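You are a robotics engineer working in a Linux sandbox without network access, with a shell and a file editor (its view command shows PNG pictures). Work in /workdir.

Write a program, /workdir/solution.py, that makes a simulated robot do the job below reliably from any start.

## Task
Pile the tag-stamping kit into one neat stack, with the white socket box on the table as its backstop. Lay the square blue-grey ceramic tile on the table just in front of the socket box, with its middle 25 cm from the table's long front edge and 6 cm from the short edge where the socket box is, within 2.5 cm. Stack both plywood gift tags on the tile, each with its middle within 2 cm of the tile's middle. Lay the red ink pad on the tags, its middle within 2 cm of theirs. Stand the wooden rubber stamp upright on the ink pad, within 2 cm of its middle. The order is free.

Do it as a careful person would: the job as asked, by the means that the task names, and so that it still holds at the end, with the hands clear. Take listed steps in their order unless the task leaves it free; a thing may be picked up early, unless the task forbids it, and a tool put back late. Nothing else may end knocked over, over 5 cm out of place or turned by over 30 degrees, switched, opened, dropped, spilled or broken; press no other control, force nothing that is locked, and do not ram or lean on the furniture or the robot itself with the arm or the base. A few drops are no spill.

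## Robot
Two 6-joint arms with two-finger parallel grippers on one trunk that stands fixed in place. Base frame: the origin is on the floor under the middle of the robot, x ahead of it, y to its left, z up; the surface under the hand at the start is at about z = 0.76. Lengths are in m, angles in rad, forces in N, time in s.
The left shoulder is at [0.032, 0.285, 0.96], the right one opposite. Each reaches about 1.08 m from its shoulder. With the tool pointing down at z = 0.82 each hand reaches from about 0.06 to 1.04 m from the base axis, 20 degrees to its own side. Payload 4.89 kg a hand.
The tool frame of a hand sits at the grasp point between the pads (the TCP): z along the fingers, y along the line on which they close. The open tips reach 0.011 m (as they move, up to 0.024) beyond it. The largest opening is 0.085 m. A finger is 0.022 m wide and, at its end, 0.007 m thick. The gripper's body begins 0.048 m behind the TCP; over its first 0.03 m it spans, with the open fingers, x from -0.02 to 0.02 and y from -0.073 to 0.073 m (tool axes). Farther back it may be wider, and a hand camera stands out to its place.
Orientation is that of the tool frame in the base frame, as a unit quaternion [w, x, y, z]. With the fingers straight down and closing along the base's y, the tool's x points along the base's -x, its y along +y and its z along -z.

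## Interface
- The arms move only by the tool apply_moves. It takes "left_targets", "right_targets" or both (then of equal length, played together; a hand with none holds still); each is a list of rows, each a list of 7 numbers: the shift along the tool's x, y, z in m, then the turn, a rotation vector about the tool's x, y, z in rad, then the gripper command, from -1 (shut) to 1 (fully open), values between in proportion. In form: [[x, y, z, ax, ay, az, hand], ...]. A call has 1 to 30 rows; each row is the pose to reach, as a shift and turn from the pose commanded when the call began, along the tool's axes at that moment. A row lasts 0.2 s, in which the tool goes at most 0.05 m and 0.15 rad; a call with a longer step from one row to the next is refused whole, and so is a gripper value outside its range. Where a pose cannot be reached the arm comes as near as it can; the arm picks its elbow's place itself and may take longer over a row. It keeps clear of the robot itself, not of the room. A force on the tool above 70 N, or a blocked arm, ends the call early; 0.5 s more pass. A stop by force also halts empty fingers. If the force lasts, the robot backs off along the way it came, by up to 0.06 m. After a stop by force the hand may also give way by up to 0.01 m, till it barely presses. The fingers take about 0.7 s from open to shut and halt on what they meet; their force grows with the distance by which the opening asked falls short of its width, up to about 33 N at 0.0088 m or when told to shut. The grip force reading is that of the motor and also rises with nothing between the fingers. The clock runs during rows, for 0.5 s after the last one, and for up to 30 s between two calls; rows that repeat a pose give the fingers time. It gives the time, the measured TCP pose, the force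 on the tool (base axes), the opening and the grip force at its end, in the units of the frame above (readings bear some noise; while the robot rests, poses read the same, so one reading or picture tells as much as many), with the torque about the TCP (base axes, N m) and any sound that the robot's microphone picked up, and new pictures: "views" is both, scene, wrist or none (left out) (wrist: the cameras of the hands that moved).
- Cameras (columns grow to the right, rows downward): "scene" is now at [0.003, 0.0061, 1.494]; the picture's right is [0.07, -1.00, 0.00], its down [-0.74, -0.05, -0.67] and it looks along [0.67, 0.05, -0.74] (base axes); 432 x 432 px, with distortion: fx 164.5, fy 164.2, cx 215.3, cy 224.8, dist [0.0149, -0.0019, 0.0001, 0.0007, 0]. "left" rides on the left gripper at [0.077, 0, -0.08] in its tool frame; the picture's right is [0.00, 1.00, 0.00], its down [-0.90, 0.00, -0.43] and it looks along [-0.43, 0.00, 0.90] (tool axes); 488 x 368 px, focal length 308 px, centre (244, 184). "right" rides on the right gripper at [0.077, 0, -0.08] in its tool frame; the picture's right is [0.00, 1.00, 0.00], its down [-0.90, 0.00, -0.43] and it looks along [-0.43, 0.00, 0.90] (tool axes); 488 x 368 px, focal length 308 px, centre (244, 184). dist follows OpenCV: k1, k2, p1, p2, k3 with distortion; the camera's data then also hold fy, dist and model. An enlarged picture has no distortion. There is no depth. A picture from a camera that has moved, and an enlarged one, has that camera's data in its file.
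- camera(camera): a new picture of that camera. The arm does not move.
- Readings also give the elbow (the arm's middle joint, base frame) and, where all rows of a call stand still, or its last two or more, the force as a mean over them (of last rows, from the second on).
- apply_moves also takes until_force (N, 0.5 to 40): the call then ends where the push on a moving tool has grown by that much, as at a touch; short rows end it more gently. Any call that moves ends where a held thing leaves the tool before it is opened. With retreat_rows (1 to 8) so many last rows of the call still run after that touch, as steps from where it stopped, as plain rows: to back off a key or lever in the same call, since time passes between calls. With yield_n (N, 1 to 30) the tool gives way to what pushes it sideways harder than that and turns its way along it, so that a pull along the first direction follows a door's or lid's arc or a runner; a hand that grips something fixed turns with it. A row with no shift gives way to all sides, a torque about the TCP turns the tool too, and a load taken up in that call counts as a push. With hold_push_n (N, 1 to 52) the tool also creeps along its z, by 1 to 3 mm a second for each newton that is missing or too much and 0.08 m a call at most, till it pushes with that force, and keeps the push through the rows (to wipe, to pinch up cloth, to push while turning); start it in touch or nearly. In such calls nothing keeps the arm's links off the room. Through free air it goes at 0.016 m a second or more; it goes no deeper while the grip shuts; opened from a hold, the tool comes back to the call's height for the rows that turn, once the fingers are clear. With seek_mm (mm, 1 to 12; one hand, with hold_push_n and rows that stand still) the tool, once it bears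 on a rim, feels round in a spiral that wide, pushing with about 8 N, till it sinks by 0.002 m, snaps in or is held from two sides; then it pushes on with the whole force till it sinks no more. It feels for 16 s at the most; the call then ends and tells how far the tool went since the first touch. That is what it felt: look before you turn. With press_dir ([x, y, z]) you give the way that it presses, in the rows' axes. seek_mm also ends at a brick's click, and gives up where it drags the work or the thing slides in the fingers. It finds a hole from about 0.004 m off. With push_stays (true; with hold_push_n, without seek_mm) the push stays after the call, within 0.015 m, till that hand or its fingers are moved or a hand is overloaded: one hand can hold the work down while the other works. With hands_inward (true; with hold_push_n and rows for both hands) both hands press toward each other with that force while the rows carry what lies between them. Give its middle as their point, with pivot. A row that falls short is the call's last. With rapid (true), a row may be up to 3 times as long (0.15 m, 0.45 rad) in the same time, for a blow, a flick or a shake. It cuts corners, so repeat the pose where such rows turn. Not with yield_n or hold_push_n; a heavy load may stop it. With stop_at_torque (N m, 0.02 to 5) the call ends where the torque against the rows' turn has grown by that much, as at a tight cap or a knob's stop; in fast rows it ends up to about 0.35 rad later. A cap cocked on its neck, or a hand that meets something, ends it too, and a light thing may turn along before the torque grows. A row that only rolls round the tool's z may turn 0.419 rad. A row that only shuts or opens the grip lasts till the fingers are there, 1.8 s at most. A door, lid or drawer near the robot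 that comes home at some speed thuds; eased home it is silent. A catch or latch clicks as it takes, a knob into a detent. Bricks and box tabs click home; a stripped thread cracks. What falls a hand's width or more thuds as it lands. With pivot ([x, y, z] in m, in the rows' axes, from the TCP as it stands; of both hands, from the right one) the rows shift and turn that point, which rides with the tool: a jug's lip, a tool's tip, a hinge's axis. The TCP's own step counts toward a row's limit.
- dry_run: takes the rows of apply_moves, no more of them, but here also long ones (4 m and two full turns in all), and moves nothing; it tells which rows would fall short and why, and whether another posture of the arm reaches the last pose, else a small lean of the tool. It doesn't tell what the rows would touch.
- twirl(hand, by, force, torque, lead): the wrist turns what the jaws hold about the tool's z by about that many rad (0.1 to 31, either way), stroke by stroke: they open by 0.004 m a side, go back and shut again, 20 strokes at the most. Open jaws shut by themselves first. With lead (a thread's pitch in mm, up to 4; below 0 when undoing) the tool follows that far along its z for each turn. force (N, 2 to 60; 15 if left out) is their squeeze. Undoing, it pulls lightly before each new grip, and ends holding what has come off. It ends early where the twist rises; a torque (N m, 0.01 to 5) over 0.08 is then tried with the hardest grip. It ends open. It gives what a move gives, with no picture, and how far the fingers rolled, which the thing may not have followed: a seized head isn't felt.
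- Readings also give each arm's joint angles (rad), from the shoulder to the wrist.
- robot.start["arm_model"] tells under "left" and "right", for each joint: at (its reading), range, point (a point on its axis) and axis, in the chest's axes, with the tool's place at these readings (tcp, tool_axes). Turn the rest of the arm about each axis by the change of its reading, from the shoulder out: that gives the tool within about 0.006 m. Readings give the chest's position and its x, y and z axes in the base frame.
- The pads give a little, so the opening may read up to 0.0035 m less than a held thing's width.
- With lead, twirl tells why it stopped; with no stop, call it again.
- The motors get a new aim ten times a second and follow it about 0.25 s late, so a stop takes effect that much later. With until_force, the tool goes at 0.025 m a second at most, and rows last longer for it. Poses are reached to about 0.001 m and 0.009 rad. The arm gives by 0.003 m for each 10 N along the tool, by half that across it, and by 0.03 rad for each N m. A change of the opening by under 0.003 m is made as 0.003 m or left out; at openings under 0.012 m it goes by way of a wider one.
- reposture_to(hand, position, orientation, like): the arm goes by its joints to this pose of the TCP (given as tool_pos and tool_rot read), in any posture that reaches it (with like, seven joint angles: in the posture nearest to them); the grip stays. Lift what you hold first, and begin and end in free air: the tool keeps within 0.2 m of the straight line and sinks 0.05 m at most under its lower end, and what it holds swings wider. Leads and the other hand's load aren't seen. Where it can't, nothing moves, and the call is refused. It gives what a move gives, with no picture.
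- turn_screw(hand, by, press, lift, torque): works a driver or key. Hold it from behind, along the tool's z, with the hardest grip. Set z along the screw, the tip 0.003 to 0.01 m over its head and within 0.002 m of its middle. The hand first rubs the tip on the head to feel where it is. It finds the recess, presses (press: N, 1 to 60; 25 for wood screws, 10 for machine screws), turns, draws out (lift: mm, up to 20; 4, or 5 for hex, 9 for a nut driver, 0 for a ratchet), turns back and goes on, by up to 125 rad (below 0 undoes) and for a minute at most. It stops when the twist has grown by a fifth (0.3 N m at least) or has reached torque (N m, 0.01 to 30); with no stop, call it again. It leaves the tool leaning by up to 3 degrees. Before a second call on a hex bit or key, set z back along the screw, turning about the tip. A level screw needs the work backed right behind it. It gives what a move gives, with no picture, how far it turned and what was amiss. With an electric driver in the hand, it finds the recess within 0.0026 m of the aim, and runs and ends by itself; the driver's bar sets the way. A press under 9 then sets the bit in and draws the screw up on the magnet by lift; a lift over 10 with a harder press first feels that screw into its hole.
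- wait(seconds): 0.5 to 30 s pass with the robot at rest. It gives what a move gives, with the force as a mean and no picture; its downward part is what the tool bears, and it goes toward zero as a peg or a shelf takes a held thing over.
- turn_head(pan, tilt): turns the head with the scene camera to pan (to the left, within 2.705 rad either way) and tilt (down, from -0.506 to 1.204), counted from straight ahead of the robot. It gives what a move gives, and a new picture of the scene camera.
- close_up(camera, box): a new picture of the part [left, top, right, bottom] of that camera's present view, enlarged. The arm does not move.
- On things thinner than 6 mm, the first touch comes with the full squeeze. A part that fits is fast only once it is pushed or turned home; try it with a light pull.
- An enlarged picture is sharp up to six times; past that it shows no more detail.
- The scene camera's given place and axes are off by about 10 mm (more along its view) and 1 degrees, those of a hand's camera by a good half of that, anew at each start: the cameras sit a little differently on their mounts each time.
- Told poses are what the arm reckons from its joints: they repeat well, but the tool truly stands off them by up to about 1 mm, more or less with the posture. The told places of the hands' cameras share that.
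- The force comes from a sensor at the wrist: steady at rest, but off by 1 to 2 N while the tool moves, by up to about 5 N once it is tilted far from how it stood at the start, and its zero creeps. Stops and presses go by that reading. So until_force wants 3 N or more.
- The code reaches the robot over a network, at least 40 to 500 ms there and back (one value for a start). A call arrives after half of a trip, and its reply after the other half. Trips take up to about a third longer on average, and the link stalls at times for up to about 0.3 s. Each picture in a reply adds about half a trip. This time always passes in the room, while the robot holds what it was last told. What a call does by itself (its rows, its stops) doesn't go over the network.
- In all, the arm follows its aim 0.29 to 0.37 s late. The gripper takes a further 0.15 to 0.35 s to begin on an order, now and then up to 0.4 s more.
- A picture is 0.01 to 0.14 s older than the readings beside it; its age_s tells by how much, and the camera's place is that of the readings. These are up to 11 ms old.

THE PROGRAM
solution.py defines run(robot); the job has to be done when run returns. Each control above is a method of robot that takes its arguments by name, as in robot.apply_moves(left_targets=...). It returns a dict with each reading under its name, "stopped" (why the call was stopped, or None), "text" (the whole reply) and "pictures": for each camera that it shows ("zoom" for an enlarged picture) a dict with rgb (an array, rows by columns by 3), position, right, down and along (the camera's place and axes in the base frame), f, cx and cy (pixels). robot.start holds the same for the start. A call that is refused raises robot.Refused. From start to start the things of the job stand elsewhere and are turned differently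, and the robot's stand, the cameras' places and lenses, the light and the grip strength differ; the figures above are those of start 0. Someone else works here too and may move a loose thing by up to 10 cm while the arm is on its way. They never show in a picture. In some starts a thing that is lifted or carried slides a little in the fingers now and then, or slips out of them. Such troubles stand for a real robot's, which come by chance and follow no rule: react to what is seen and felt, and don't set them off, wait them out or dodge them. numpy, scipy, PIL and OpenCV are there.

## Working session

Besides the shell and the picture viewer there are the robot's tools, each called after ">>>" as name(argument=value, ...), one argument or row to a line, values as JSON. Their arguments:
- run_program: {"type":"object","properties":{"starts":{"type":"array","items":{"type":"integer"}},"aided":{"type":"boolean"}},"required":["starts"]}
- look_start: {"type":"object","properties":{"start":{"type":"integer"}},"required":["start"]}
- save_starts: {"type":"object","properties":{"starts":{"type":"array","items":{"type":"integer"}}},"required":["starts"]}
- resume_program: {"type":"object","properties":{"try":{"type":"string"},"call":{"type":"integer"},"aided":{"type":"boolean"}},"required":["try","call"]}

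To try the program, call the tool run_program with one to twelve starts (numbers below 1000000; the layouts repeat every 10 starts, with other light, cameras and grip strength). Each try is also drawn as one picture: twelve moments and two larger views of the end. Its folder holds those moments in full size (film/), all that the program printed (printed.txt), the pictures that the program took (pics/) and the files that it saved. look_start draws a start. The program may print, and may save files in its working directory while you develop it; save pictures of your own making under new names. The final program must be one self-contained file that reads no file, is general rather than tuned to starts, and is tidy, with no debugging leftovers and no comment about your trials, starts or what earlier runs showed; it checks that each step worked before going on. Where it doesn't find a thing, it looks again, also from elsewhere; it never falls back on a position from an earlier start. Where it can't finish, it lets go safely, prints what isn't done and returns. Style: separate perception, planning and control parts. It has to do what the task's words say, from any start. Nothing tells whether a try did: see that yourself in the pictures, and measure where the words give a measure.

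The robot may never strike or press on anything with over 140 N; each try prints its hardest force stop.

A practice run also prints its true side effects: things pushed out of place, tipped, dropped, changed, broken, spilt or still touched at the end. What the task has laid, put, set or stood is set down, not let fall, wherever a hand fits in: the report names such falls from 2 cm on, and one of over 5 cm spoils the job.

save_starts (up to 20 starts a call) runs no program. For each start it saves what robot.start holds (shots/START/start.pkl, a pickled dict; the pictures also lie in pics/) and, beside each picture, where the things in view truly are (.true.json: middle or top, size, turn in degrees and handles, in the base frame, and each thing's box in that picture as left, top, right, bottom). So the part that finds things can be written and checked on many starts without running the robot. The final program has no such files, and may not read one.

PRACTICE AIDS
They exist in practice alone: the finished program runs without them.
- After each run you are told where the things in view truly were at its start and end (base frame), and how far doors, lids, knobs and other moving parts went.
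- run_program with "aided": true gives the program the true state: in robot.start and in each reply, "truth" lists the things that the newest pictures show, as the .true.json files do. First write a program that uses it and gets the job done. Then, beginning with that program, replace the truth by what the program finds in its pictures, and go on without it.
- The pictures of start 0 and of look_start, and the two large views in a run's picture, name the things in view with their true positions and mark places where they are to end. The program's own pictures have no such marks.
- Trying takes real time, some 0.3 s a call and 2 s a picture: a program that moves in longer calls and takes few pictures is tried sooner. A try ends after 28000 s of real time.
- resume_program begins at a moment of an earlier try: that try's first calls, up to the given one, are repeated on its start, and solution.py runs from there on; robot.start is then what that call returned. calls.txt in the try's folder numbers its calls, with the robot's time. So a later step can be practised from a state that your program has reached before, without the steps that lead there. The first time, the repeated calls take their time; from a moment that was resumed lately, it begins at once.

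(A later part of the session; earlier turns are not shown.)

```bash
cd /workdir && cat src/e_plan.py
```

```text
# ======================================================================
# Planning: the next move
# ======================================================================

SITE_LEEWAY = 0.015  # how far from its nominal place the stack may be built
STAMP_LEEWAY = 0.009  # how far from the pad's middle the stamp may be stood
LANE_LEEWAY = 0.016  # how far beside its spot a layer may go in
BOX_GAP = 0.006  # the least by which the stack keeps off its nominal place, and so off the box
TIGHT, WIDE = 0.0025, 0.008  # side margins for going straight down, and for going across
LIFT = 0.012  # the least by which a carried thing is lifted
SKIM = 0.0025  # its height in the lane
GATE_GAP = 0.02  # between a carried layer and the stack, where its lane begins
MAX_TILT = np.radians(4)  # of a layer that is taken to the stack
MAX_FELT_GAP = 0.011  # open fingertips that come lower than this first feel for the floor
LOW_CARRIES = (0.016, 0.028, 0.042)  # heights from which a slip does no harm
HIGH_CARRIES = (0.09,)
PATIENCE = 4  # moves of one thing after which it may also be carried high
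ELBOW_ROOM = 0.12  # within which one thing may hinder the grasp of another


@dataclass
class Approach:
    """Where a hand meets a thing."""
    arm: Arm
    thing: Thing
    pose: np.ndarray
    opening: float

    @property
    def hover(self):
        rise = self.thing.top + 0.065 - self.pose[2]
        return self.arm.drawn_in(shifted(self.pose, rise * UP))

    @property
    def poised(self):
        """The pose from which the last stretch down is made by touch."""
        above = self.thing.top - self.pose[2] + tip_reach(self.opening) + 0.008
        return shifted(self.pose, max(above, 0.015) * UP)

    @property
    def descent(self):
        waypoints = [shifted(self.hover, 0.05 * UP), self.hover, shifted(self.pose, 0.015 * UP)]
        return self.arm.drawn_in(densify(waypoints + [self.pose]))


@dataclass
class Grasp(Approach):
    width: float
    plain: bool  # it can serve to put the thing on the stack, or to stand it up

    @property
    def grip(self):
        """The thing's pose in the tool frame."""
        return np.linalg.inv(tool_matrix(self.pose)) @ self.thing.pose

    @property
    def load(self):
        return transform(self.grip, body_points(self.thing.kind))

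    def holding(self, pose):
        return replace(self.thing, pose=tool_matrix(pose) @ self.grip)

    def setting(self, feet, headings, lean):
        """The tool poses in which the thing, or else the fingertips, come down on these points."""
        poses = np.stack(np.broadcast_arrays(*np.transpose(feet), headings, lean), axis=-1)
        poses[..., :2] -= (tool_axes(poses) @ self.grip[:3, 3])[..., :2]
        depths = self.load @ (np.sin(lean), 0, np.cos(lean))
        poses[..., 2] += max(depths.max(), tip_depth(self.width, lean))
        return self.arm.unwound(poses)


@dataclass
class Grips:
    """Ways to grip a thing across one width, with an entry for each in the arrays."""
    width: float
    rise: float
    points: np.ndarray
    headings: np.ndarray
    leans: np.ndarray
    costs: np.ndarray
    plain: np.ndarray


@dataclass
class Carry:
    approach: Grasp
    route: list
    lane: list  # the corners of the way on from there, as shifts from the spot
    spot: np.ndarray


@dataclass
class Slide:
    approach: Approach
    shift: np.ndarray


def fingertip_poses(points, headings, leans, opening):
    """The tool poses that bring the fingertips' lowest edge to these points."""
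    poses = np.c_[points, headings, leans]
    poses[:, :2] -= tip_reach(opening) * tool_axes(poses)[:, :2, 2]
    poses[:, 2] += tip_depth(opening, poses[:, 4])
    return poses


def combinations(*choices):
    return np.array(list(itertools.product(*choices))).T


def either_way(step, limit):
    count = int(limit / step + 0.01)
    return step * np.arange(-count, count + 1)


def disc(radius):
    offsets = combinations(either_way(0.001, radius), either_way(0.001, radius)).T
    return offsets[np.linalg.norm(offsets, axis=1) <= radius]


def openings(width):
    return [min(width + play, MAX_OPENING) for play in (0.018, 0.009)]


def fallen_grips(stamp):
    """Held by the ends of its block, a fallen stamp can be stood up; by its knob, only moved."""
    grips = []
    for width, height, leans in ((STAMP.size[0], 0.0115, [-55, 35, -50, 40, 0, 0]),
                                 (KNOB_WIDTH, KNOB_HEIGHT, [0, 0, -25, 25])):
        leans = np.radians(leans)
        headings = bearing(stamp.pose[:, 2]) + np.pi * (np.arange(len(leans)) % 2)
        points = np.tile(transform(stamp.pose, height * UP), (len(leans), 1))
        plain = np.abs(leans) > np.radians(30)
        grips.append(Grips(width, 0.004, points, headings, leans, 3.0 * ~plain + 20 * height, plain))
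    return grips


def conceivable_grips(thing):
    if not thing.upright:
        return fallen_grips(thing)
    kind = thing.kind
    length, width, _ = kind.size
    turns, leans, offsets, skews = combinations(
        np.arange(0, 6.28, kind.period), either_way(np.radians(5), kind.max_lean),
        either_way(0.01, kind.max_offset), either_way(np.radians(10), kind.max_skew))
    axes = thing.yaw + turns
    points = thing.middle + offsets[:, None] * np.c_[np.cos(axes), np.sin(axes), 0 * axes]
    costs = (4 * np.abs(np.abs(leans) - kind.best_lean) / kind.max_lean + 0.2 * (leans < 0)
             + 120 * np.abs(offsets) + 10 * np.abs(skews))
    plain = (skews == 0) & (np.abs(leans) <= kind.max_lean / 2 + 0.01) & (np.abs(offsets) < 0.015)
    grips = [Grips(width, kind.tip_rise, points, axes + skews, leans, costs, plain)]
    if kind is STAMP:  # by its ends, high enough for the palm to clear its knob
        middle = offsets == 0
        grips.append(Grips(length, 0.008, points[middle], axes[middle] + np.pi / 2, leans[middle],
                           costs[middle] + 2, ~middle[middle]))
    return grips


def least_entangled(voxels, levels, origin, offsets):
    """The place, among offsets from an origin, where clutter cuts least into these layers."""
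    cells = (np.argwhere(voxels) + 0.5) * VOXEL
    cells = cells[np.linalg.norm(cells[:, :2] - origin, axis=1) < 0.08]
    costs = np.linalg.norm(offsets, axis=1)
    for level in levels:
        kind = LAYERS[level]
        top = sum(lower.size[2] for lower in LAYERS[:level]) + kind.solid[0][:, 2].max() + SKIM
        apart = np.abs(cells[cells[:, 2] < top, None, :2] - origin - offsets)
        depths = np.min(np.array([kind.size[1], kind.size[0]]) / 2 - apart, axis=-1)
        costs += np.maximum(depths, 0).sum(axis=0)
    return origin + offsets[np.argmin(costs)]


class Planner:
    """Chooses moves that bring the scene nearer to the finished stack.

    A cord may hang over the site. Each layer therefore goes in low, along
    a lane from the table's front that passes where the cord is highest, and
    only then steps aside onto its spot.
    """

    def __init__(self, scene):
        self.scene = scene
        self.table = scene.table
        offsets = disc(SITE_LEEWAY)
        self.site = least_entangled(scene.clutter, range(len(LAYERS)), GOAL,
                                    offsets[offsets[:, 1] <= -BOX_GAP])
        self.clutter = clutter_heights(scene.clutter)
        self.firm_clutter = self.clutter.copy()
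        self.firm_clutter[map_region((0, 0.1), (self.site[0] + 0.065, GOAL[1] + 0.045))] = 0
        self.attempts = []  # the thing, its place and the tool's pose of each move begun
        self.arm = ARMS[0]  # the one in use

    # ---- the stack

    def stack(self):
        """The things that lie as they should, from the bottom up."""
        layers = []
        for kind in LAYERS:
            fitting = [t for t in self.scene.things
                       if t.kind is kind and t not in layers and self._sits_well(t, layers)]
            if not fitting:
                break
            layers.append(fitting[0])
        return layers

    @staticmethod
    def _bearers(layers):
        """The layers over whose middle the next one belongs."""
        kind = TILE if LAYERS[len(layers)] is TAG else layers[-1].kind
        return [layer for layer in layers if layer.kind is kind]

    def _sits_well(self, thing, layers):
        covered = any(other.lies_on(thing) for other in self.scene.things)
        if layers:
            floor, tolerance = layers[-1].top, 0.016
            miss = max(thing.distance(bearer) for bearer in self._bearers(layers))
        else:
            floor, tolerance = self.table.height, 0.021
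            miss = np.linalg.norm(self.table.coordinates(thing.middle)[:2] - GOAL)
        turn = wrap(thing.yaw - bearing(self.table.inward), thing.kind.period)
        return (not thing.lost and thing.tilt < 0.01 and abs(thing.bottom - floor) < 0.001
                and miss < tolerance + 0.002 * covered
                and (covered or thing.kind is STAMP or abs(turn) < np.radians(20)))

    # ---- what to do next

    def next_move(self):
        """The move toward the next layer, or None if no move helps."""
        moves = itertools.chain(self._moves(LOW_CARRIES), self._moves(HIGH_CARRIES))
        return next(filter(None, moves), None)

    def _moves(self, heights):
        """Moves, or None for those that can't be made, from the most direct one on."""
        layers = self.stack()
        loose = [t for t in self.scene.things if t not in layers and not t.lost]
        loose.sort(key=lambda t: np.linalg.norm(t.middle - self.table.point(*self.site)))
        uncovered = [t for t in loose if not any(other.lies_on(t) for other in loose)]
        for wanted in (t for t in loose if t.kind is LAYERS[len(layers)]):
            others = [t for t in loose if t is not wanted]
            subject = next((t for t in others if self._nears_lane(t, layers, 0.004)), wanted)
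            if sum(tried is subject for tried, _, _ in self.attempts) >= PATIENCE:
                heights = LOW_CARRIES + HIGH_CARRIES
            if subject in uncovered:
                ways = [partial(self._relay, subject, heights), partial(self._slide, subject)]
                if subject is wanted:
                    ways[:0] = [partial(self._to_stack, subject, heights)] + [
                        partial(self._relay, t, heights) for t in others
                        if t.kind is STAMP and self._nears_lane(t, layers, 0.02)]
                for way in reversed(ways) if self._tries(subject) % 3 == 2 else ways:
                    yield way()
            for thing in sorted(uncovered, key=subject.distance):
                if thing is not subject and thing.distance(subject) < ELBOW_ROOM:
                    yield self._relay(thing, heights, shunning=subject)

    def note_attempt(self, approach):
        self.attempts.append((approach.thing, approach.thing.middle, approach.pose))

    def _tries(self, thing):
        return sum(np.linalg.norm(place - thing.middle) < 0.008 for _, place, _ in self.attempts)

    def _rooms(self, thing):
        """The room around a thing: with all clutter, and without what hangs over the site."""
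        others = [t for t in self.scene.things if t is not thing]
        return Room(self.table, others, self.clutter), Room(self.table, others, self.firm_clutter)

    def _setback(self, thing):
        """How far toward the front a thing must go to be clear of the site's far half."""
        along, inward, _ = self.table.coordinates(thing.vertices).T
        if along.min() > self.site[0] + 0.05:
            return 0.0
        return max(inward.max() - self.site[1] + 0.015, 0.0)

    def _aim(self, layers):
        """Where the next layer's foot is to be set."""
        if not layers:
            return self.table.point(*self.site)
        middle = np.mean([bearer.middle for bearer in self._bearers(layers)], axis=0)
        foot = np.minimum(self.table.coordinates(middle)[:2], (np.inf, GOAL[1] - BOX_GAP / 3))
        offsets = disc(STAMP_LEEWAY if LAYERS[len(layers)] is STAMP else 0)
        foot = least_entangled(self.scene.clutter, [len(layers)], foot, offsets)
        return self.table.point(*foot, layers[-1].top - self.table.height)

    def _lane(self, layers):
        """The next layer's way in, as shifts from its spot.

        It begins clear of the stack, slopes down over it and then runs level.
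        """
        kind, aim = LAYERS[len(layers)], self._aim(layers)
        spot = self.table.coordinates(aim)[:2]
        steps = either_way(0.001, LANE_LEEWAY)[:, None] * (1, 0)
        aside = least_entangled(self.scene.clutter, [len(layers)], spot, steps) - spot
        aside = aside[0] * self.table.along
        setback = self._setback(Thing(kind, rigid(aim, bearing(self.table.inward) * UP)))
        fronts = [self.table.coordinates(layer.vertices)[:, 1].min() for layer in layers]
        gate = max([setback] + [spot[1] + kind.size[0] / 2 + GATE_GAP - front for front in fronts])
        corners = ((gate, LIFT), (setback, LIFT), (setback - 0.02, 0), (0, 0))
        return [aside - back * self.table.inward + up * UP for back, up in corners] + [0 * aside]

    def _nears_lane(self, thing, layers, margin):
        kind, aim, heading = LAYERS[len(layers)], self._aim(layers), bearing(self.table.inward)
        spot = fingertip_poses([aim], [heading], [0.0], kind.size[1])[0]
        grip = np.linalg.inv(tool_matrix(spot)) @ rigid(aim, heading * UP)
        points = np.vstack([hand_points(openings(kind.size[1])[0]),
                            transform(grip, body_points(kind))])
        swept = sweep(densify([shifted(spot, shift) for shift in self._lane(layers)]), points)
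        room = Room(self.table, [thing], np.zeros_like(self.clutter))
        return not room.clears(swept, margin, gap=0.006).all()

    # ---- grasps

    def _grasps(self, thing, room, plain_only=False):
        """The grasps that are within reach and have room, best first."""
        floors = [self.table.height] + [lower.top for lower in self.scene.supports(thing)]
        options = []
        for grips, arm, floor in itertools.product(conceivable_grips(thing), ARMS, floors):
            grips.points[:, 2] = floor + grips.rise
            poses = arm.unwound(fingertip_poses(grips.points, grips.headings, grips.leans, grips.width))
            hollow = thing.faces(grips.points[:, :2])[0] - floor
            costs = grips.costs + self._awkwardness(arm, poses) + 100 * hollow
            plain = grips.plain & (hollow < 0.007)
            usable = arm.reaches(poses) & (hollow > -0.001) & (hollow < 0.014)
            for index in np.flatnonzero(usable & (plain | (not plain_only))):
                width = grips.width + 0.007 * ~plain[index]
                options += [(costs[index] + extra,
                             Grasp(arm, thing, poses[index], opening, grips.width, plain[index]))
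                            for extra, opening in enumerate(openings(width))]
        options.sort(key=lambda option: option[0])
        return (grasp for _, grasp in options if self._has_room(grasp, room))

    def floor_gap(self, grasp):
        """How far under a grasp the open fingers would touch, or None if that is too far."""
        room = Room(self.table, self.scene.supports(grasp.thing), np.zeros_like(self.clutter))
        points = sweep(grasp.pose[None], hand_points(grasp.opening))
        gap = np.min(points[..., 2] - room.under(points)) - self.table.height
        return gap if gap < MAX_FELT_GAP else None

    def _awkwardness(self, arm, poses):
        """The costs of tool poses for a twisted wrist, a change of arm or a repeated try."""
        costs = 0.1 * np.abs(arm.posture(poses)[2]) + 0.3 * (arm is not self.arm)
        for _, _, tried in self.attempts:
            costs += 3 * (np.abs(poses - tried) < [0.006] * 3 + [0.06] * 2).all(axis=1)
        return costs

    @staticmethod
    def _has_room(grasp, room):
        return (room.admits(grasp.arm, grasp.pose[None], hand_points(grasp.width), TIGHT)
                and room.admits(grasp.arm, grasp.descent, hand_points(grasp.opening), TIGHT))

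    def _handy(self, thing, room):
        """Whether a plain grasp could take the thing on from where it is."""
        grasps = itertools.islice(self._grasps(thing, room, plain_only=True), 6)
        site = self.table.point(*self.site)
        return any(not thing.upright or grasp.arm.reaches(self._stack_pose(grasp, site))
                   for grasp in grasps)

    # ---- carrying

    def _stack_pose(self, grasp, aim):
        lean = grasp.pose[4]
        return grasp.setting(aim, bearing(self.table.inward) + np.pi * (lean < -0.01), lean)

    def _to_stack(self, thing, heights):
        if thing.tilt > MAX_TILT:
            return None
        layers = self.stack()
        aim, lane = self._aim(layers), self._lane(layers)
        room, firm_room = self._rooms(thing)
        grasps = ((grasp, self._stack_pose(grasp, aim))
                  for grasp in self._grasps(thing, firm_room, plain_only=True))
        for grasp, spot in itertools.islice(((g, s) for g, s in grasps if g.arm.reaches(s)), 8):
            poses = [shifted(spot, shift) for shift in lane]
            if firm_room.admits(grasp.arm, densify(poses), hand_points(grasp.opening), TIGHT):
                route = self._route(grasp, poses[0], room, heights)
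                if route:
                    return Carry(grasp, route, lane[1:], spot)
        return None

    def _relay(self, thing, heights, shunning=None):
        """A move that sets the thing down, upright if it can, where it is out of the way."""
        room, firm_room = self._rooms(thing)
        for grasp in itertools.islice(self._grasps(thing, firm_room), 6):
            for spot in itertools.islice(self._free_spots(grasp, room, shunning), 6):
                route = self._route(grasp, shifted(spot, LIFT * UP), room, heights)
                if route:
                    return Carry(grasp, route, [], spot)
        return None

    def _free_spots(self, grasp, room, shunning):
        """Tool poses that set a grasped thing on a free and handy spot, best first."""
        thing, lean = grasp.thing, grasp.pose[4]
        if grasp.plain and not thing.upright:
            lean -= np.sign(lean) * np.pi / 2
        along, inward, turns = combinations(np.arange(0.06, 0.5, 0.02), np.arange(0.05, 0.3, 0.02),
                                            either_way(np.pi / 4, np.pi))
        feet = self.table.corner + np.c_[along, inward] @ self.table.axes[:2]
        poses = grasp.setting(feet, grasp.pose[3] + turns, lean)
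        loads = sweep(poses, grasp.load)
        margin = 0.03 if thing.kind is STAMP else 0.017
        local = self.table.coordinates(loads)[..., :2] - self.site
        lane_length = 0.11 if thing.kind.size[2] < LIFT else np.inf
        in_lane = (local[..., 0] < 0.04 + 2 * margin) & (local[..., 1] > -lane_length)
        good = self.table.holds(loads, 0.02) & ~in_lane & (room.under(loads, margin) == 0)
        way = np.linalg.norm(feet - thing.middle, axis=1)
        good = good.all(axis=1) & (way > 0.03) & grasp.arm.reaches(poses)
        if shunning:
            good &= np.linalg.norm(feet - shunning.middle, axis=1) > ELBOW_ROOM + 0.01
        upright = np.c_[feet + 0.02 * UP, 0 * feet[:, :2]]
        stretch = np.min([arm.overreach(upright) for arm in self._stackers()], axis=0)
        costs = (way + 0.5 * np.linalg.norm(feet - self.table.point(*self.site), axis=1)
                 + 0.04 * np.abs(poses[:, 3] - grasp.pose[3]) + 10 * np.maximum(stretch + 0.02, 0)
                 + 0.5 * np.mean(room.under(loads, 2 * margin) > 0, axis=1))
        for pose in poses[good][np.argsort(costs[good])][:300]:
            setting = replace(grasp, thing=grasp.holding(pose), pose=pose)
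            laid = setting.thing.laid_on((0, 0), self.table.height)
            if self._has_room(setting, room) and self._handy(laid, room):
                yield pose

    def _stackers(self):
        """The arms that can work at the site with the fingers straight down."""
        pose = np.r_[self.table.point(*self.site, 0.06), 0, 0]
        return [arm for arm in ARMS if arm.reaches(pose)] or ARMS

    def _route(self, grasp, end, room, heights):
        """Low waypoints from a grasp to a pose, around things rather than over them."""
        thing, arm = grasp.thing, grasp.arm
        opening, setback = [grasp.pose], self._setback(thing)
        if setback > 0.02:
            opening += [shifted(grasp.pose, SKIM * UP - share * setback * self.table.inward)
                        for share in (0, 1)]
        start = shifted(opening[-1], LIFT * UP)
        points = np.vstack([hand_points(grasp.width), grasp.load])
        grid = combinations(np.arange(0.05, 0.6, 0.05), np.arange(0.05, 0.35, 0.04), [0]).T
        vias = np.vstack([(start + end)[:3] / 2, start[:3], end[:3],
                          self.table.corner + grid @ self.table.axes])[:, :2]
        ways = np.linalg.norm(vias - start[:2], axis=1) + np.linalg.norm(vias - end[:2], axis=1)
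        options = sorted((way + 10 * height + 0.01 * (share != 0.5), index, height, share)
                         for index, way in enumerate(ways) for share in (0.5, 0, 1)
                         for height in heights)
        best = (np.inf, None)
        for cost, index, height, share in options:
            if cost >= best[0]:
                break
            via = np.r_[vias[index], (start + share * (end - start))[2:]]
            route = [self._at_height(grasp, pose, height) for pose in (start, via, end)]
            route[0][2] = max(route[0][2], start[2])
            poses = arm.drawn_in(densify([start, *route, end], 0.012, 0.12))
            loads = sweep(poses, grasp.load)
            far = np.minimum(*[np.linalg.norm(poses[:, :2] - pose[:2], axis=1)
                               for pose in (start, end)]) > 0.02
            high = poses[:, 2] > min(route[0][2], route[2][2]) - 0.001
            if not (room.clears(loads[far], WIDE, gap=0.006).all()
                    and self.table.holds(loads.mean(axis=1), 0.025).all()):
                continue
            cost += 0.1 * np.sum(np.sqrt(np.mean(room.under(loads, WIDE) > 0, axis=1)))
            if (cost < best[0] and room.admits(arm, poses[far], points, WIDE, gap=0.006)
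                    and room.admits(arm, poses[high], points, TIGHT, gap=0.004)):
                best = (cost, opening[1:] + route + [end])
        return best[1]

    def _at_height(self, grasp, pose, height):
        """The pose raised or lowered to hold the thing this high above the table."""
        return shifted(pose, (self.table.height + height - grasp.holding(pose).bottom) * UP)

    # ---- sliding

    def _slide(self, thing):
        """A move that draws a flat thing, under the fingertips, to where it can be gripped."""
        if thing.kind is STAMP:
            return None
        room, firm_room = self._rooms(thing)
        body = transform(thing.pose, body_points(thing.kind))
        options = []
        for length, angle in combinations((0.025, 0.04, 0.06, 0.09), np.arange(16) * np.pi / 8).T:
            shift = length * direction(thing.yaw + angle)
            trail = body + np.linspace(0.1, 1, 10)[:, None, None] * shift
            arrived = replace(thing, pose=moved(thing.pose, shift))
            if (self.table.holds(trail[-1], 0.015).all() and firm_room.clears(trail, 0.001).all()
                    and room.clears(trail[-1], WIDE).all()
                    and any(self._grasps(arrived, room))):
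                crowding = np.mean(~room.clears(trail, 0.02))
                options.append((length + 0.3 * crowding, shift))
        for _, shift in sorted(options, key=lambda option: option[0])[:8]:
            for press in self._presses(thing):
                drag = densify([press.pose, shifted(press.pose, shift)])
                if press.arm.reaches(drag).all() and firm_room.admits(
                        press.arm, np.vstack([press.descent, drag]), hand_points(press.opening), TIGHT):
                    return Slide(press, shift)
        return None

    def _presses(self, thing):
        """The ways in which both fingertips can be set on top of a thing, best first."""
        length, width, height = thing.kind.size
        x, y, turns, leans = combinations(
            either_way(0.01, length / 2), either_way(0.01, width / 2),
            np.arange(12) * np.pi / 6, np.radians([0, 20, -20, 35, -35, -50]))
        points = transform(thing.pose, np.c_[x, y, 0 * x + height])
        options = []
        for arm, opening in itertools.product(ARMS, (0.04, 0.014)):
            poses = arm.unwound(fingertip_poses(points, thing.yaw + turns, leans, opening))
            spread = (opening / 2 + 0.004) * np.abs([np.sin(turns), np.cos(turns)])
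            fits = (np.abs(x) + spread[0] < length / 2 - 0.008) & (
                np.abs(y) + spread[1] < width / 2 - 0.008)
            costs = (100 * np.hypot(x, y) + 3 * np.abs(leans) - 50 * opening
                     + self._awkwardness(arm, poses))
            options += [(costs[index], Approach(arm, thing, poses[index], opening))
                        for index in np.flatnonzero(fits & arm.reaches(poses))]
        return [press for _, press in sorted(options, key=lambda option: option[0])[:60]]
```

```bash
cd /workdir && cat src/c_scene.py src/d_room.py
```

```text
# ======================================================================
# Perception: the model of the scene
# ======================================================================

VOXEL = 0.004
VOXEL_LEVELS = 18
CLOSE_VIEW = 1000  # pixels per metre from which one view measures better than the survey
MAX_DISPLACEMENT = 0.16  # by which a thing may have been moved between two looks


def adjust(table, sightings, rims):
    """Fit camera mounts, things and table to the edges seen in all views.

    Cameras and things are changed in place; the new table is returned.
    """
    cameras = list({id(e.view.camera): e.view.camera for e in rims + [e for _, e in sightings]}.values())
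    things = list({id(thing): thing for thing, _ in sightings}.values())
    poses = [thing.pose for thing in things]
    mounts = [np.r_[c.mount[:3, 3], cv2.Rodrigues(c.mount[:3, :3])[0].ravel()] for c in cameras]
    spread = np.r_[np.tile([0.007] * 3 + [0.014] * 3, len(cameras)),
                   np.tile([0.05, 0.05, 0.5], len(things) + 1), 0.003]
    split = 6 * len(cameras)

    def apply(x):
        for camera, mount in zip(cameras, x[:split].reshape(-1, 6)):
            camera.mount = rigid(mount[:3], mount[3:])
        *changes, top = x[split:-1].reshape(-1, 3)
        rise = x[-1]
        for thing, pose, change in zip(things, poses, changes):
            thing.pose = moved(pose, (change[0], change[1], rise), change[2])
        return rigid(table.corner + (top[0], top[1], rise), top[2] * UP)

    def errors(x):
        top = apply(x)
        return np.concatenate([edges.errors(thing.pose) for thing, edges in sightings]
                              + [edges.errors(top) for edges in rims] + [x / spread])

    start = np.r_[np.concatenate(mounts), np.zeros(len(spread) - split)]
    top = apply(least_squares(errors, start, x_scale=spread, loss="soft_l1", f_scale=0.6,
                              max_nfev=25).x)
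    return Table(top[:3, 3], top[:3, :3] @ table.along, top[:3, :3] @ table.inward)


def without_specks(voxels):
    """The voxels without small clusters that hang in the air."""
    labels, _ = ndimage.label(ndimage.maximum_filter(voxels, 3), np.ones((3, 3, 3)))
    real = np.bincount(labels[voxels], minlength=labels.max() + 1) > 300
    real[labels[..., 0][voxels[..., 0]]] = True
    return voxels & real[labels]


class Scene:
    """What is known of the table, the kit and everything else on the table."""

    def __init__(self, table):
        self.table = table
        self.things = []
        self.clutter = None  # voxels over the work area, by along, inward and height

    # ---- the first survey

    def survey(self, views, overview, panorama):
        """Find the kit in several views, and learn how the cameras really sit."""
        singles = self._group(views, (TILE, PAD, STAMP), 0.06)
        if singles:
            self.table = adjust(self.table, singles, [])
        self.table = find_table(overview, panorama, self.table.height) or self.table
        sightings = self._group(views, (TILE, TAG, PAD, STAMP), 0.025)
        self.table = adjust(self.table, sightings, self._rims(views, 0.015))
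        self.things = list({id(thing): thing for thing, _ in sightings}.values())
        for reach in (0.006, 0.003):
            self.table = adjust(self.table, list(self._sightings(views)), self._rims(views, reach))
        self._carve(views)

    def _sightings(self, views):
        """The known things with their edges, in each view that shows them in their place."""
        for view, thing in itertools.product(views, self.things):
            blind = self._blind(view, thing)
            fit = align_resting(view, thing, blind)
            if (likeness(view, fit, blind) or 0) > GOOD_LIKENESS and fit.distance(thing) < 0.01:
                yield thing, thing_edges(view, fit, blind, 2)

    def _group(self, views, kinds, radius):
        """Detect things in each view; keep those that the views agree on most."""
        sightings = []
        for kind in kinds:
            groups = []
            for view in views:
                for score, thing in detect(view, kind, self.table, view.blind[kind]):
                    group = min(groups, key=lambda g: g[0][1].distance(thing), default=None)
                    if group is None or group[0][1].distance(thing) > radius:
                        group = []
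                        groups.append(group)
                    group.append((score, thing, view))
            groups.sort(key=lambda g: -sum(score for score, _, _ in g))
            for group in groups[:LAYERS.count(kind)]:
                first = max(group, key=lambda entry: entry[0] * entry[2].scale(entry[1].middle))[1]
                for _, thing, view in group:
                    turns = round(wrap(first.yaw - thing.yaw) / kind.period)
                    if thing.upright == first.upright and (thing.upright or turns == 0):
                        thing = replace(thing, pose=moved(thing.pose, yaw=turns * kind.period))
                        sightings.append((first, thing_edges(view, thing, view.blind[kind], 2)))
        return sightings

    def _rims(self, views, reach):
        return [table_edges(view, self.table, reach) for view in views]

    def _carve(self, views):
        """Mark the room in which some views show clutter and none shows the table."""
        shape = (*np.round(WORK_AREA / VOXEL).astype(int), VOXEL_LEVELS)
        cells = (np.moveaxis(np.indices(shape), 0, -1) + 0.5) * VOXEL
        points = (self.table.corner + cells @ self.table.axes).reshape(shape[0], -1, 3)
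        free, taken = ~self.table.holds(points, 2 * VOXEL), np.zeros(points.shape[:2], int)
        for view in views:
            margin = max(1, round(0.003 * view.scale(self.table.point(*GOAL))))
            kit = widen(view.silhouette(self.things), margin)
            foreign = view.foreign & ~kit & ~view.fingers
            bare = ~widen(view.foreign | view.fingers, margin) & ~view.silhouette(
                [thing for thing in self.things if thing.kind is STAMP])
            pixels = view.project(points)
            free |= sample(bare, pixels) > 0.5
            taken += sample(widen(foreign, margin) & view.on_table, pixels) > 0.5
        for thing in self.things:
            local = transform(np.linalg.inv(thing.pose), points) - thing.kind.size[2] / 2 * UP
            free |= np.all(np.abs(local) < np.array(thing.kind.size) / 2 + 2 * VOXEL, axis=-1)
        self.clutter = without_specks(((taken >= 2) & ~free).reshape(shape))

    # ---- keeping track

    def missing(self):
        """The kinds of the kit's things whose place is not known."""
        wanted = list(LAYERS)
        for thing in self.things:
            if not thing.lost:
                wanted.remove(thing.kind)
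        return wanted

    def supports(self, thing):
        return [other for other in self.things if thing.lies_on(other)]

    def put(self, thing, pose):
        """Note that a thing was let go at this pose, above all that is there."""
        thing.pose = self._rested(replace(thing, pose=pose), self._others(thing)).pose

    def update(self, view):
        """Bring the kit's poses up to date; return the things that the view shows."""
        seen, gone = [], []
        for thing in sorted(self.things, key=lambda t: -t.top):
            if self._buried(thing, gone):
                continue
            blind = self._blind(view, thing, ignoring=gone)
            fit = align_resting(view, thing, blind)
            score = likeness(view, fit, blind)
            if score is not None and score >= GOOD_LIKENESS:
                seen.append(thing)
                telling = view.scale(fit.middle) > CLOSE_VIEW or fit.distance(thing) > 0.006
                if thing.lost or telling and likeness(view, fit, blind, MOSTLY):
                    thing.pose = fit.pose
                thing.lost = False
            elif score is not None:
                gone.append(thing)
        for kind in (STAMP, PAD, TAG, TILE):
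            raised = [t.bottom - self.table.height for t in gone if t.kind is kind]
            for level in [height for height in raised if height > 0.005] + [0.0]:
                self._relocate(view, kind, level, seen, gone)
        for thing in sorted(self.things, key=lambda t: t.middle[2]):
            thing.pose = self._rested(thing, self.supports(thing)).pose
        return seen

    def _relocate(self, view, kind, level, seen, gone):
        """Give what shows in a new place, at about this level, to a thing that has left its own."""
        mine = [t for t in self.things if t.kind is kind]
        candidates = [t for t in mine if t not in seen or any(t.lies_on(twin) for twin in mine)]
        unknown = LAYERS.count(kind) - len(mine)
        if not candidates and not unknown:
            return
        hiding = [t for t in seen
                  if t.kind.colour == kind.colour or LAYERS.index(t.kind) > LAYERS.index(kind)]
        blind = view.blind[kind] | widen(view.silhouette(hiding), 2)
        needed = unknown or any(t.lost for t in mine)
        floor = replace(self.table, corner=self.table.corner + level * UP)
        for _, found in detect(view, kind, floor, blind, PARTLY if needed else MOSTLY):
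            options = [t for t in candidates if t.lost or t.distance(found) < MAX_DISPLACEMENT]
            thing = min(options, default=None, key=lambda t: (
                not (t.lost or t in gone), -round(t.top, 3), t.distance(found)))
            if unknown and not (thing and thing.distance(found) < 0.02):
                thing, unknown = found, unknown - 1
                self.things.append(thing)
            elif thing is None:
                continue
            else:
                candidates.remove(thing)
            lower = [t for t in self._others(thing)
                     if thing.lost or LAYERS.index(t.kind) <= LAYERS.index(kind)]
            rested = self._rested(found, lower)
            shift = view.onto_plane(view.project(found.middle), rested.middle[2]) - rested.middle
            thing.pose = align_resting(view, replace(rested, pose=moved(rested.pose, shift)), blind).pose
            thing.lost = False
            seen.append(thing)

    def has_changed(self, view):
        """Whether a view shows some of the kit in a new place; the model stays as it is."""
        trial = Scene(self.table)
        trial.things = [replace(thing) for thing in self.things]
        trial.update(view)
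        return any(old.distance(new) > 0.01 for old, new in zip(self.things, trial.things))

    def _buried(self, thing, gone):
        return any(other not in gone and other.lies_on(thing) and thing.overlap(other)[0] > 0.8
                   for other in self._others(thing))

    def _others(self, thing):
        return [other for other in self.things if other is not thing and not other.lost]

    def _rested(self, thing, lower):
        """The thing as it settles, with its middle as low as the table and lower things allow."""
        level = thing.laid_on((0, 0), self.table.height)
        places = [level.vertices[:, :2]]
        heights = [np.full(len(places[0]), self.table.height)]
        for other in lower:
            share, common = level.overlap(other)
            if share > 0.05 and other.kind is not STAMP:
                places.append(common)
                heights.append(other.faces(common)[1])
        offsets = np.vstack(places) - level.middle[:2]
        *slope, height = linprog([0, 0, 1], -np.c_[offsets, np.ones(len(offsets))],
                                 -np.concatenate(heights), bounds=(None, None)).x
        return level.laid_on(slope, height)

    def _blind(self, view, thing, ignoring=()):
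        """The pixels that tell nothing of a thing, since something hides it there."""
        higher = [other for other in self._others(thing)
                  if other not in ignoring and other.top > thing.top + 0.001]
        return view.blind[thing.kind] | widen(view.silhouette(higher), 2)


# ======================================================================
# Planning: reach and room
# ======================================================================

MAX_STRETCH = 0.809  # from the shoulder to the forearm's end
MAX_ROLL = 2.95
TRAVEL_HEIGHT = 0.15  # of an empty hand's TCP above the table
CELL = 0.001
MAP_BORDER = 0.1


def densify(waypoints, step=0.008, turn=0.08):
    """Tool poses in small steps through the waypoints, without the first."""
    legs = []
    for start, end in zip(waypoints, waypoints[1:]):
        change = end - start
        count = max(np.linalg.norm(change[:3]) / step, np.linalg.norm(change[3:]) / turn, 1)
        legs.append(np.linspace(start, end, int(np.ceil(count)) + 1)[1:])
    return np.vstack(legs)


def box_points(low, high, spacing):
    """Points all over the faces of a box."""
    lines = [np.linspace(a, b, int(np.ceil((b - a) / spacing)) + 1) for a, b in zip(low, high)]
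    points = np.stack(np.meshgrid(*lines), axis=-1).reshape(-1, 3)
    return points[np.any((points == low) | (points == high), axis=1)]


@lru_cache(maxsize=None)
def hand_points(opening):
    return np.vstack([box_points(low, high, 0.006 if high[2] > 0 else 0.014)
                      for low, high in hand_boxes(opening)])


@lru_cache(maxsize=None)
def body_points(kind):
    foot = kind.solid[0]
    return np.vstack([box_points(foot.min(axis=0), foot.max(axis=0), 0.008), *kind.solid[1:]])


def sweep(poses, points):
    """Where points of the tool frame are at each of several tool poses."""
    return poses[:, None, :3] + points @ tool_axes(poses).transpose(0, 2, 1)


WRIST_SHELL = lathed(*[(0.06 * np.sin(a), -0.06 * np.cos(a)) for a in (0.2, 0.6, 1.0, 1.5)])


@dataclass(frozen=True)
class Arm:
    """The reach of one arm. Its methods take one tool pose or an array of them."""
    side: str
    outward: int  # the sign of y on its side

    @property
    def shoulder(self):
        return np.array([0.06, 0.42 * self.outward, 0.96])

    @property
    def parking(self):
        return np.array([0.45, 0.5 * self.outward, 1.1, 0.0, 0.0])

    def posture(self, poses):
        """The wrist's joints from hand to forearm, the arm's azimuth and the hand's roll."""
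        x, y, z = np.moveaxis(tool_axes(poses), -1, 0)
        outer = poses[..., :3] - 0.242 * z
        ahead, left, _ = np.moveaxis(outer - self.shoulder, -1, 0)
        azimuth = np.arctan2(left, ahead) + self.outward * np.arcsin(
            0.134 / np.maximum(np.hypot(ahead, left), 0.14))
        normal = np.stack([-np.sin(azimuth), np.cos(azimuth), 0 * azimuth], axis=-1)
        link = np.cross(z, normal)
        link /= np.linalg.norm(link, axis=-1, keepdims=True)
        middle = outer - 0.1 * link
        joints = np.stack([outer, middle, middle + 0.134 * self.outward * normal], axis=-2)
        return joints, azimuth, np.arctan2(np.sum(link * y, axis=-1), -np.sum(link * x, axis=-1))

    def overreach(self, poses):
        joints, _, _ = self.posture(poses)
        return np.linalg.norm(joints[..., 2, :] - self.shoulder, axis=-1) - MAX_STRETCH

    def reaches(self, poses):
        """Whether it reaches each pose, and can also lift a little from there."""
        stretch = np.maximum(self.overreach(poses), self.overreach(shifted(poses, 0.015 * UP)))
        return (stretch <= 0) & (np.abs(self.posture(poses)[2]) < MAX_ROLL)

    def unwound(self, poses):
        """The poses with their headings in the turn that the wrist can make."""
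        _, azimuth, roll = self.posture(poses)
        poses = poses.copy()
        poses[..., 3] = azimuth - roll + wrap(poses[..., 3] - azimuth + roll)
        return poses

    def drawn_in(self, poses):
        """The poses drawn toward the shoulder as far as the reach asks."""
        poses = poses.copy()
        for _ in range(3):
            ray = poses[..., :2] - self.shoulder[:2]
            excess = np.maximum(self.overreach(poses), 0)[..., None]
            poses[..., :2] -= 1.1 * excess * ray / np.linalg.norm(ray, axis=-1, keepdims=True)
        return poses

    def viewpoint(self, aim, heading, lean, distance):
        """The tool pose from which its camera sees a point above the fingers."""
        pose = np.array([0, 0, 0, heading, lean])
        pose[:3] = aim - tool_axes(pose) @ (CAMERA_IN_TOOL + distance * np.array([-0.35, 0, 0.94]))
        return self.drawn_in(self.unwound(pose))


ARMS = (Arm("right", -1), Arm("left", 1))


def map_cells(coordinates):
    last = np.round((WORK_AREA + 2 * MAP_BORDER) / CELL) - 1
    return np.clip((coordinates[..., :2] + MAP_BORDER) / CELL, 0, last).astype(np.int32)


def map_region(low, high):
    return tuple(slice(*ends) for ends in zip(map_cells(np.array(low)), map_cells(np.array(high))))


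def clutter_heights(voxels):
    """A height map of the clutter, of the socket box and of the room beside the table.

    The white box does not stand out from the table; the task tells its place.
    """
    tops = (voxels * np.arange(1, VOXEL_LEVELS + 1)).max(axis=2) * VOXEL
    heights = np.kron(tops, np.ones((round(VOXEL / CELL),) * 2))
    heights = np.pad(heights, round(MAP_BORDER / CELL)).astype(np.float32)
    box = map_region((0, GOAL[1] + 0.045), (GOAL[0] + 0.04, np.inf))
    heights[box] = np.maximum(heights[box], 0.04)
    heights[map_region((-MAP_BORDER, -MAP_BORDER), (-0.08, np.inf))] = 0.08
    return heights


class Room:
    """A height map of what stands in the way."""

    def __init__(self, table, things, clutter):
        self.table = table
        heights = np.zeros_like(clutter)
        parts = [(table.coordinates(transform(thing.pose, part)), thing.kind is STAMP)
                 for thing in things for part in thing.kind.solid]
        for corners, topples in sorted(parts, key=lambda part: part[0][:, 2].max()):
            hull = cv2.convexHull(np.ascontiguousarray(map_cells(corners)[:, ::-1]))
            top = corners[:, 2].max() + 0.004 * topples
            cv2.fillConvexPoly(heights, hull, top)
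            if topples:
                cv2.polylines(heights, [hull], True, top, thickness=round(0.008 / CELL))
        self._maps = {0: np.maximum(heights, clutter)}

    def under(self, points, margin=0.0):
        """The height above the table of what stands within margin of each point."""
        cells = round(margin / CELL)
        if cells not in self._maps:
            self._maps[cells] = cv2.dilate(self._maps[0], np.ones((2 * cells + 1,) * 2, np.uint8))
        along, inward = np.moveaxis(map_cells(self.table.coordinates(points)), -1, 0)
        return self._maps[cells][along, inward]

    def clears(self, points, margin, gap=-0.0005):
        """Whether the points are above the table, and by gap above all else."""
        heights = self.under(points, margin)
        floor = self.table.height + np.where(heights > 0, heights + gap, -0.001)
        return points[..., 2] >= floor

    def admits(self, arm, poses, points, margin, gap=-0.0005):
        """Whether the arm can take these points of its tool frame through the poses."""
        joints, _, roll = arm.posture(poses)
        forearm = [joints[:, 2:] + share * (arm.shoulder - joints[:, 2:]) for share in (0.1, 0.2)]
        shells = np.concatenate([joints, *forearm], axis=1)[:, :, None] + WRIST_SHELL
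        return bool(np.all(np.abs(roll) < MAX_ROLL + 0.05)
                    and self.clears(sweep(poses, points), margin, gap).all()
                    and self.clears(shells, 0.008).all())
```

```bash
cd /workdir && cat src/f_control.py src/g_job.py
```

```text
# ======================================================================
# Control: moving a hand, by position and by touch
# ======================================================================

ROWS_PER_CALL = 24
SQUEEZE = 0.012  # by how much less than a thing's width the jaws are asked to open
SEATING = 0.001  # by which the fingertips are pressed home, to get low on a thin edge
CLEARANCE = 0.006  # of a load above a surface that has not been felt
TOUCH_FORCE = 3.5
DRAG_FORCE = 8.0


class Setback(Exception):
    """A step did not go as planned; the job looks again and plans anew."""


class Hand:
    def __init__(self, robot, arm):
        self.robot = robot
        self.arm = arm
        self.opening = MAX_OPENING  # as asked
        self.loaded = False
        self._read(robot.start)

    def _read(self, reply):
        w, x, y, z = reply[f"{self.arm.side}_tool_rot"]
        self.tool = rigid(reply[f"{self.arm.side}_tool_pos"],
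                          Rotation.from_quat([x, y, z, w]).as_rotvec())
        heading = bearing(self.tool[:, 1]) - np.pi / 2
        lean = np.arctan2(-self.tool[2, 0], -self.tool[2, 2])
        self.pose = self.arm.unwound(np.r_[self.tool[:3, 3], heading, lean])
        self.width = reply[f"{self.arm.side}_width"]

    @property
    def holds(self):
        return self.width > self.opening + SQUEEZE / 2

    def _row(self, pose):
        change = np.linalg.inv(self.tool) @ tool_matrix(pose)
        turn = Rotation.from_matrix(change[:3, :3]).as_rotvec()
        return np.r_[change[:3, 3], turn, 2 * self.opening / MAX_OPENING - 1].tolist()

    def _play(self, rows, **options):
        """Make one call; return why it stopped early, if it did."""
        reply = self.robot.apply_moves(**{f"{self.arm.side}_targets": rows}, **options)
        self._read(reply)
        if self.loaded and not self.holds:
            raise Setback("the load slipped out of the fingers")
        return reply["stopped"]

    def _follow(self, waypoints, step, **options):
        path = self.arm.drawn_in(densify([self.pose, *waypoints], step, turn=0.1))
        for first in range(0, len(path), ROWS_PER_CALL):
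            stop = self._play([self._row(p) for p in path[first:first + ROWS_PER_CALL]], **options)
            if stop:
                return stop
        return None

    def move(self, *waypoints, step=0.02):
        """Go through free air."""
        stop = self._follow(waypoints, step)
        if stop or np.linalg.norm((self.pose - self.arm.drawn_in(waypoints[-1]))[:3]) > 0.01:
            raise Setback(stop or "the arm fell short of its pose")

    def travel(self, pose, height, opening):
        """Rise to at least this height, cross over and come down to the pose."""
        change, self.opening = np.abs(pose - self.pose), opening
        if np.any(change > [0.025] * 3 + [0.3] * 2):
            level = max(height, self.pose[2], pose[2])
            self.move(*[shifted(p, (level - p[2]) * UP) for p in (self.pose, pose)], pose, step=0.04)
        elif change.max() > 0.02 or abs(self.width - opening) > 0.002:
            self.move(pose)

    def feel(self, *waypoints, step=0.001, force=TOUCH_FORCE):
        """Go on until something is touched; return whether it was."""
        stop = self._follow(waypoints, step, until_force=force)
        if stop and "as was asked" not in stop:
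            raise Setback(stop)
        return bool(stop)

    def touch_down(self, depth):
        if not self.feel(shifted(self.pose, -depth * UP)):
            raise Setback("nothing was felt under the hand")

    def set_opening(self, opening):
        self.opening = min(opening, MAX_OPENING)
        self._play([[0.0] * 6 + self._row(self.pose)[6:]] * 4)

    def grip(self, width):
        self.set_opening(width - SQUEEZE)
        if not -0.004 < self.width - width < 0.012:
            raise Setback(f"the jaws stopped at {self.width:.3f} m instead of {width:.3f} m")
        self.loaded = True

    def release(self, opening):
        self.loaded = False
        self.set_opening(opening)

    def drag(self, shift):
        """Press down on what is under the fingertips and draw it along."""
        pressing = {"hold_push_n": DRAG_FORCE, "press_dir": (-self.tool[2, :3]).tolist()}
        stop = self._follow([self.pose] * 3 + [shifted(self.pose, shift)], 0.005, **pressing)
        if stop:
            raise Setback(stop)


def meet(hand, approach, floor_gap):
    """Come down on an approach until the tips touch, floor_gap under its pose.

    With no floor_gap the hand stops at the pose. Returns how much higher
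    than planned the floor was.
    """
    pose, thing = approach.pose, approach.thing
    near = shifted(pose, (0.0 if floor_gap is None else 0.005 - floor_gap) * UP)
    if hand.feel(near, step=0.004, force=6):
        raise Setback(f"a finger met something beside the {thing.kind.name}")
    if floor_gap is None:
        return 0.0
    hand.touch_down(0.012)
    excess = hand.pose[2] - pose[2] + floor_gap
    if excess > 0.003:
        raise Setback(f"a finger came down on something beside the {thing.kind.name}")
    return excess


def pick_up(hand, grasp, floor_gap):
    """Grip a thing; return how much higher than planned it lay."""
    excess = meet(hand, grasp, floor_gap)
    hand.move(shifted(grasp.pose, (excess - SEATING) * UP))
    hand.grip(grasp.width)
    return excess


def run_lane(hand, spot, lane, firm):
    """Take the load along its lane, to just above its spot.

    A firmly held load feels for the stack's top, to pass as low as it can.
    A thin one would be levered out of the fingers by that.
    """
    above, entry, *corners = (shifted(spot, shift) for shift in lane)
    hand.move(above, shifted(entry, CLEARANCE * UP), step=0.01)
    rise = CLEARANCE
    if firm:
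        hand.touch_down(0.05)
        rise = hand.pose[2] - entry[2] + SKIM
        hand.move(shifted(entry, rise * UP))
    hand.feel(*[shifted(corner, rise * UP) for corner in corners], step=0.004, force=5)


# ======================================================================
# The job: look, plan and act in turn
# ======================================================================

MAX_STEPS = 120
HEAD_AIMS = ((0.0, 0.72), (0.3, 0.72), (-0.3, 0.72), (0.0, 0.95), (0.0, 0.55))
HEAD_BOX = [140, 140, 290, 290]
# arm, aim (along, inward), heading (degrees from along toward inward), lean, distance
VIEWPOINTS = ((ARMS[1], (0.33, 0.28), 100, 45, 0.45),
              (ARMS[1], (0.44, 0.17), 90, 10, 0.46),
              (ARMS[1], (0.40, 0.18), 20, 15, 0.45),
              (ARMS[1], (0.36, 0.14), 175, -25, 0.36),
              (ARMS[0], (0.15, 0.15), 45, 20, 0.55),
              (ARMS[0], (0.15, 0.20), 0, 10, 0.42),
              (ARMS[0], (0.12, 0.18), 90, 15, 0.42),
              (ARMS[0], (0.12, 0.17), 165, -10, 0.33),
              (ARMS[0], (0.28, 0.27), 180, -15, 0.30))


class Impasse(Exception):
    """The job cannot go on."""


class Job:
    def __init__(self, robot):
        self.robot = robot
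        self.hands = {arm: Hand(robot, arm) for arm in ARMS}
        self.cameras = {name: Camera(np.eye(4)) for name in ("scene", "left", "right")}
        self.scene = self.planner = None
        self.travel_height = NOMINAL_TABLE_HEIGHT + TRAVEL_HEIGHT
        self.sighted = set()  # things seen from close by since the last move, and by which arm
        self.engaged = None  # the approach that a hand has begun and not yet left
        self.grip = None  # the held thing's pose in the tool frame
        self.finished = False

    def perform(self):
        for _ in range(MAX_STEPS):
            try:
                self.let_go()
                if self.planner is None:
                    self.survey()
                self.step()
            except (Setback, self.robot.Refused) as setback:
                print(f"Setback: {setback}")
            if self.finished:
                return
        raise Impasse("too many steps came to nothing")

    def step(self):
        """Look at the thing that is to be moved next or, having seen it, move it."""
        if self.scene.missing():
            self.search()
        if len(self.planner.stack()) == len(LAYERS):
            self.inspect()
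            return
        move = self.planner.next_move() or self.rethink()
        approach = move.approach
        hand = self.send(approach.arm, approach.hover, approach.opening)
        if (approach.thing, approach.arm) in self.sighted:
            self.sighted.clear()
            self.engaged = approach
            self.planner.note_attempt(approach)
            hand.move(approach.poised)
            if self.scene.has_changed(self.hand_view(hand)):
                raise Setback("something has been moved")
            (self.carry if isinstance(move, Carry) else self.slide)(hand, move)
            self.disengage(hand)
            self.confirm(hand, approach.thing)
        else:
            self.scene.update(self.head_view())
            self.confirm(hand, approach.thing)
            if not approach.thing.lost:
                self.sighted.add((approach.thing, approach.arm))

    # ---- looking

    def head_view(self):
        picture = self.robot.close_up(camera="scene", box=HEAD_BOX)["pictures"]["zoom"]
        return View(picture, self.cameras["scene"], self.scene and self.scene.table)

    def hand_view(self, hand):
        side = hand.arm.side
        picture = self.robot.camera(camera=side)["pictures"][side]
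        return View(picture, self.cameras[side], self.scene.table, (hand.tool, hand.width))

    def views_around(self):
        """Views of the work area from each of the viewpoints in turn."""
        table = self.scene.table
        for arm, aim, turn, lean, distance in VIEWPOINTS:
            heading = bearing(direction(np.radians(turn)) @ table.axes)
            pose = arm.viewpoint(table.point(*aim), heading, np.radians(lean), distance)
            yield self.hand_view(self.send(arm, pose, MAX_OPENING))

    def survey(self):
        """Find the table, the kit and the clutter."""
        self.park()
        for pan, tilt in HEAD_AIMS:
            picture = self.robot.turn_head(pan=pan, tilt=tilt)["pictures"]["scene"]
            panorama = View(picture, self.cameras["scene"])
            table = find_table(self.head_view(), panorama, NOMINAL_TABLE_HEIGHT)
            if table:
                break
        else:
            raise Impasse("the table's corner was not found")
        self.scene = Scene(table)
        views = [self.head_view(), *self.views_around()]
        self.scene.survey(views, views[0], panorama)
        self.travel_height = self.scene.table.height + TRAVEL_HEIGHT
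        self.planner = Planner(self.scene)

    def confirm(self, hand, thing):
        """Look through the hand's camera; a thing that doesn't show counts as lost."""
        thing.lost = thing not in self.scene.update(self.hand_view(hand))

    def search(self):
        """Look for what is missing: near its last place, then from all around."""
        for view in itertools.chain(self.views_of_lost(), self.views_around()):
            self.scene.update(view)
            if not self.scene.missing():
                return

    def views_of_lost(self):
        for thing in [t for t in self.scene.things if t.lost]:
            for turn in (0, np.pi / 2):
                heading = bearing(direction(turn) @ self.scene.table.axes)
                poses = {arm: arm.viewpoint(thing.middle, heading, 0.15, 0.3) for arm in ARMS}
                arm = min(ARMS, key=lambda a: a.overreach(poses[a]) + 0.1 * (a is not self.planner.arm))
                if thing.lost:
                    yield self.hand_view(self.send(arm, poses[arm], MAX_OPENING))
        self.park()
        yield self.head_view()

    def rethink(self):
        """With no move left, look at everything again and plan once more."""
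        for view in self.views_around():
            self.scene.update(view)
        move = self.planner.next_move()
        if move is None:
            raise Impasse("the next layer cannot be found or reached")
        return move

    def inspect(self):
        """With the hands clear, see that the stack still stands."""
        stamp = self.planner.stack()[-1]
        self.park()
        stamp.lost = stamp not in self.scene.update(self.head_view())
        if stamp.lost:
            self.search()
            self.park()
        self.finished = len(self.planner.stack()) == len(LAYERS)

    # ---- acting

    def send(self, arm, pose, opening):
        """Bring one hand to a pose, with the other out of its way."""
        self.park(keeping=arm)
        hand = self.hands[arm]
        hand.travel(pose, self.travel_height, opening)
        if self.planner:
            self.planner.arm = arm
        return hand

    def park(self, keeping=None):
        for arm, hand in self.hands.items():
            if arm is not keeping and np.linalg.norm(hand.pose - arm.parking) > 0.05:
                hand.travel(arm.parking, self.travel_height, MAX_OPENING)

    def carry(self, hand, move):
        grasp = move.approach
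        excess = pick_up(hand, grasp, self.planner.floor_gap(grasp))
        self.grip = grasp.grip
        hand.move(*[shifted(pose, excess * UP) for pose in move.route])
        if move.lane:
            spot = shifted(move.spot, excess * UP) + self.check_load(hand, grasp.thing)
            run_lane(hand, spot, move.lane, firm=grasp.thing.kind is not TAG)
        hand.touch_down(0.05)

    def check_load(self, hand, thing):
        """Look at the held thing; return the change of tool pose that makes up for a slide."""
        held = planned = replace(thing, pose=hand.tool @ self.grip)
        if thing.kind is not STAMP:  # the fingers shade too much of it
            held = find_in_hand(self.hand_view(hand), planned, hand.tool) or planned
        self.grip = np.linalg.inv(hand.tool) @ held.pose
        if held.tilt > 1.5 * MAX_TILT:
            raise Setback(f"the {thing.kind.name} hangs askew in the fingers")
        sag = max(planned.bottom - held.bottom, 0)
        return np.r_[(planned.pose - held.pose)[:2, 3], sag, wrap(planned.yaw - held.yaw), 0]

    def slide(self, hand, move):
        thing = move.approach.thing
        meet(hand, move.approach, floor_gap=0.0)
        hand.drag(move.shift)
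        thing.pose = moved(thing.pose, move.shift)

    def disengage(self, hand):
        """Open the fingers, note where that leaves their load, and lift them clear."""
        if self.grip is not None:
            self.scene.put(self.engaged.thing, hand.tool @ self.grip)
            self.grip = None
        hand.release(self.engaged.opening)
        hand.move(shifted(hand.pose, max(self.travel_height - hand.pose[2], 0) * UP))
        self.engaged = None

    def let_go(self):
        """Leave a move that was broken off: set down any load right where it is."""
        if self.engaged is None:
            return
        hand, thing = self.hands[self.engaged.arm], self.engaged.thing
        if hand.loaded and hand.holds:
            hand.feel(shifted(hand.pose, (self.scene.table.height - hand.pose[2]) * UP), step=0.002)
        self.disengage(hand)
        self.confirm(hand, thing)

    def withdraw(self):
        """Let go safely and take both hands away."""
        for action in (self.let_go, self.let_go, self.park):
            try:
                action()
            except (Setback, self.robot.Refused) as setback:
                print(f"Setback: {setback}")

    def left_to_do(self):
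        done = len(self.planner.stack()) if self.planner else 0
        return [kind.name for kind in LAYERS[done:]]


def run(robot):
    job = Job(robot)
    try:
        job.perform()
        print("The kit is stacked.")
    except Impasse as impasse:
        job.withdraw()
        print(f"Stopped because {impasse}. Not on the stack: {', '.join(job.left_to_do())}.")
```

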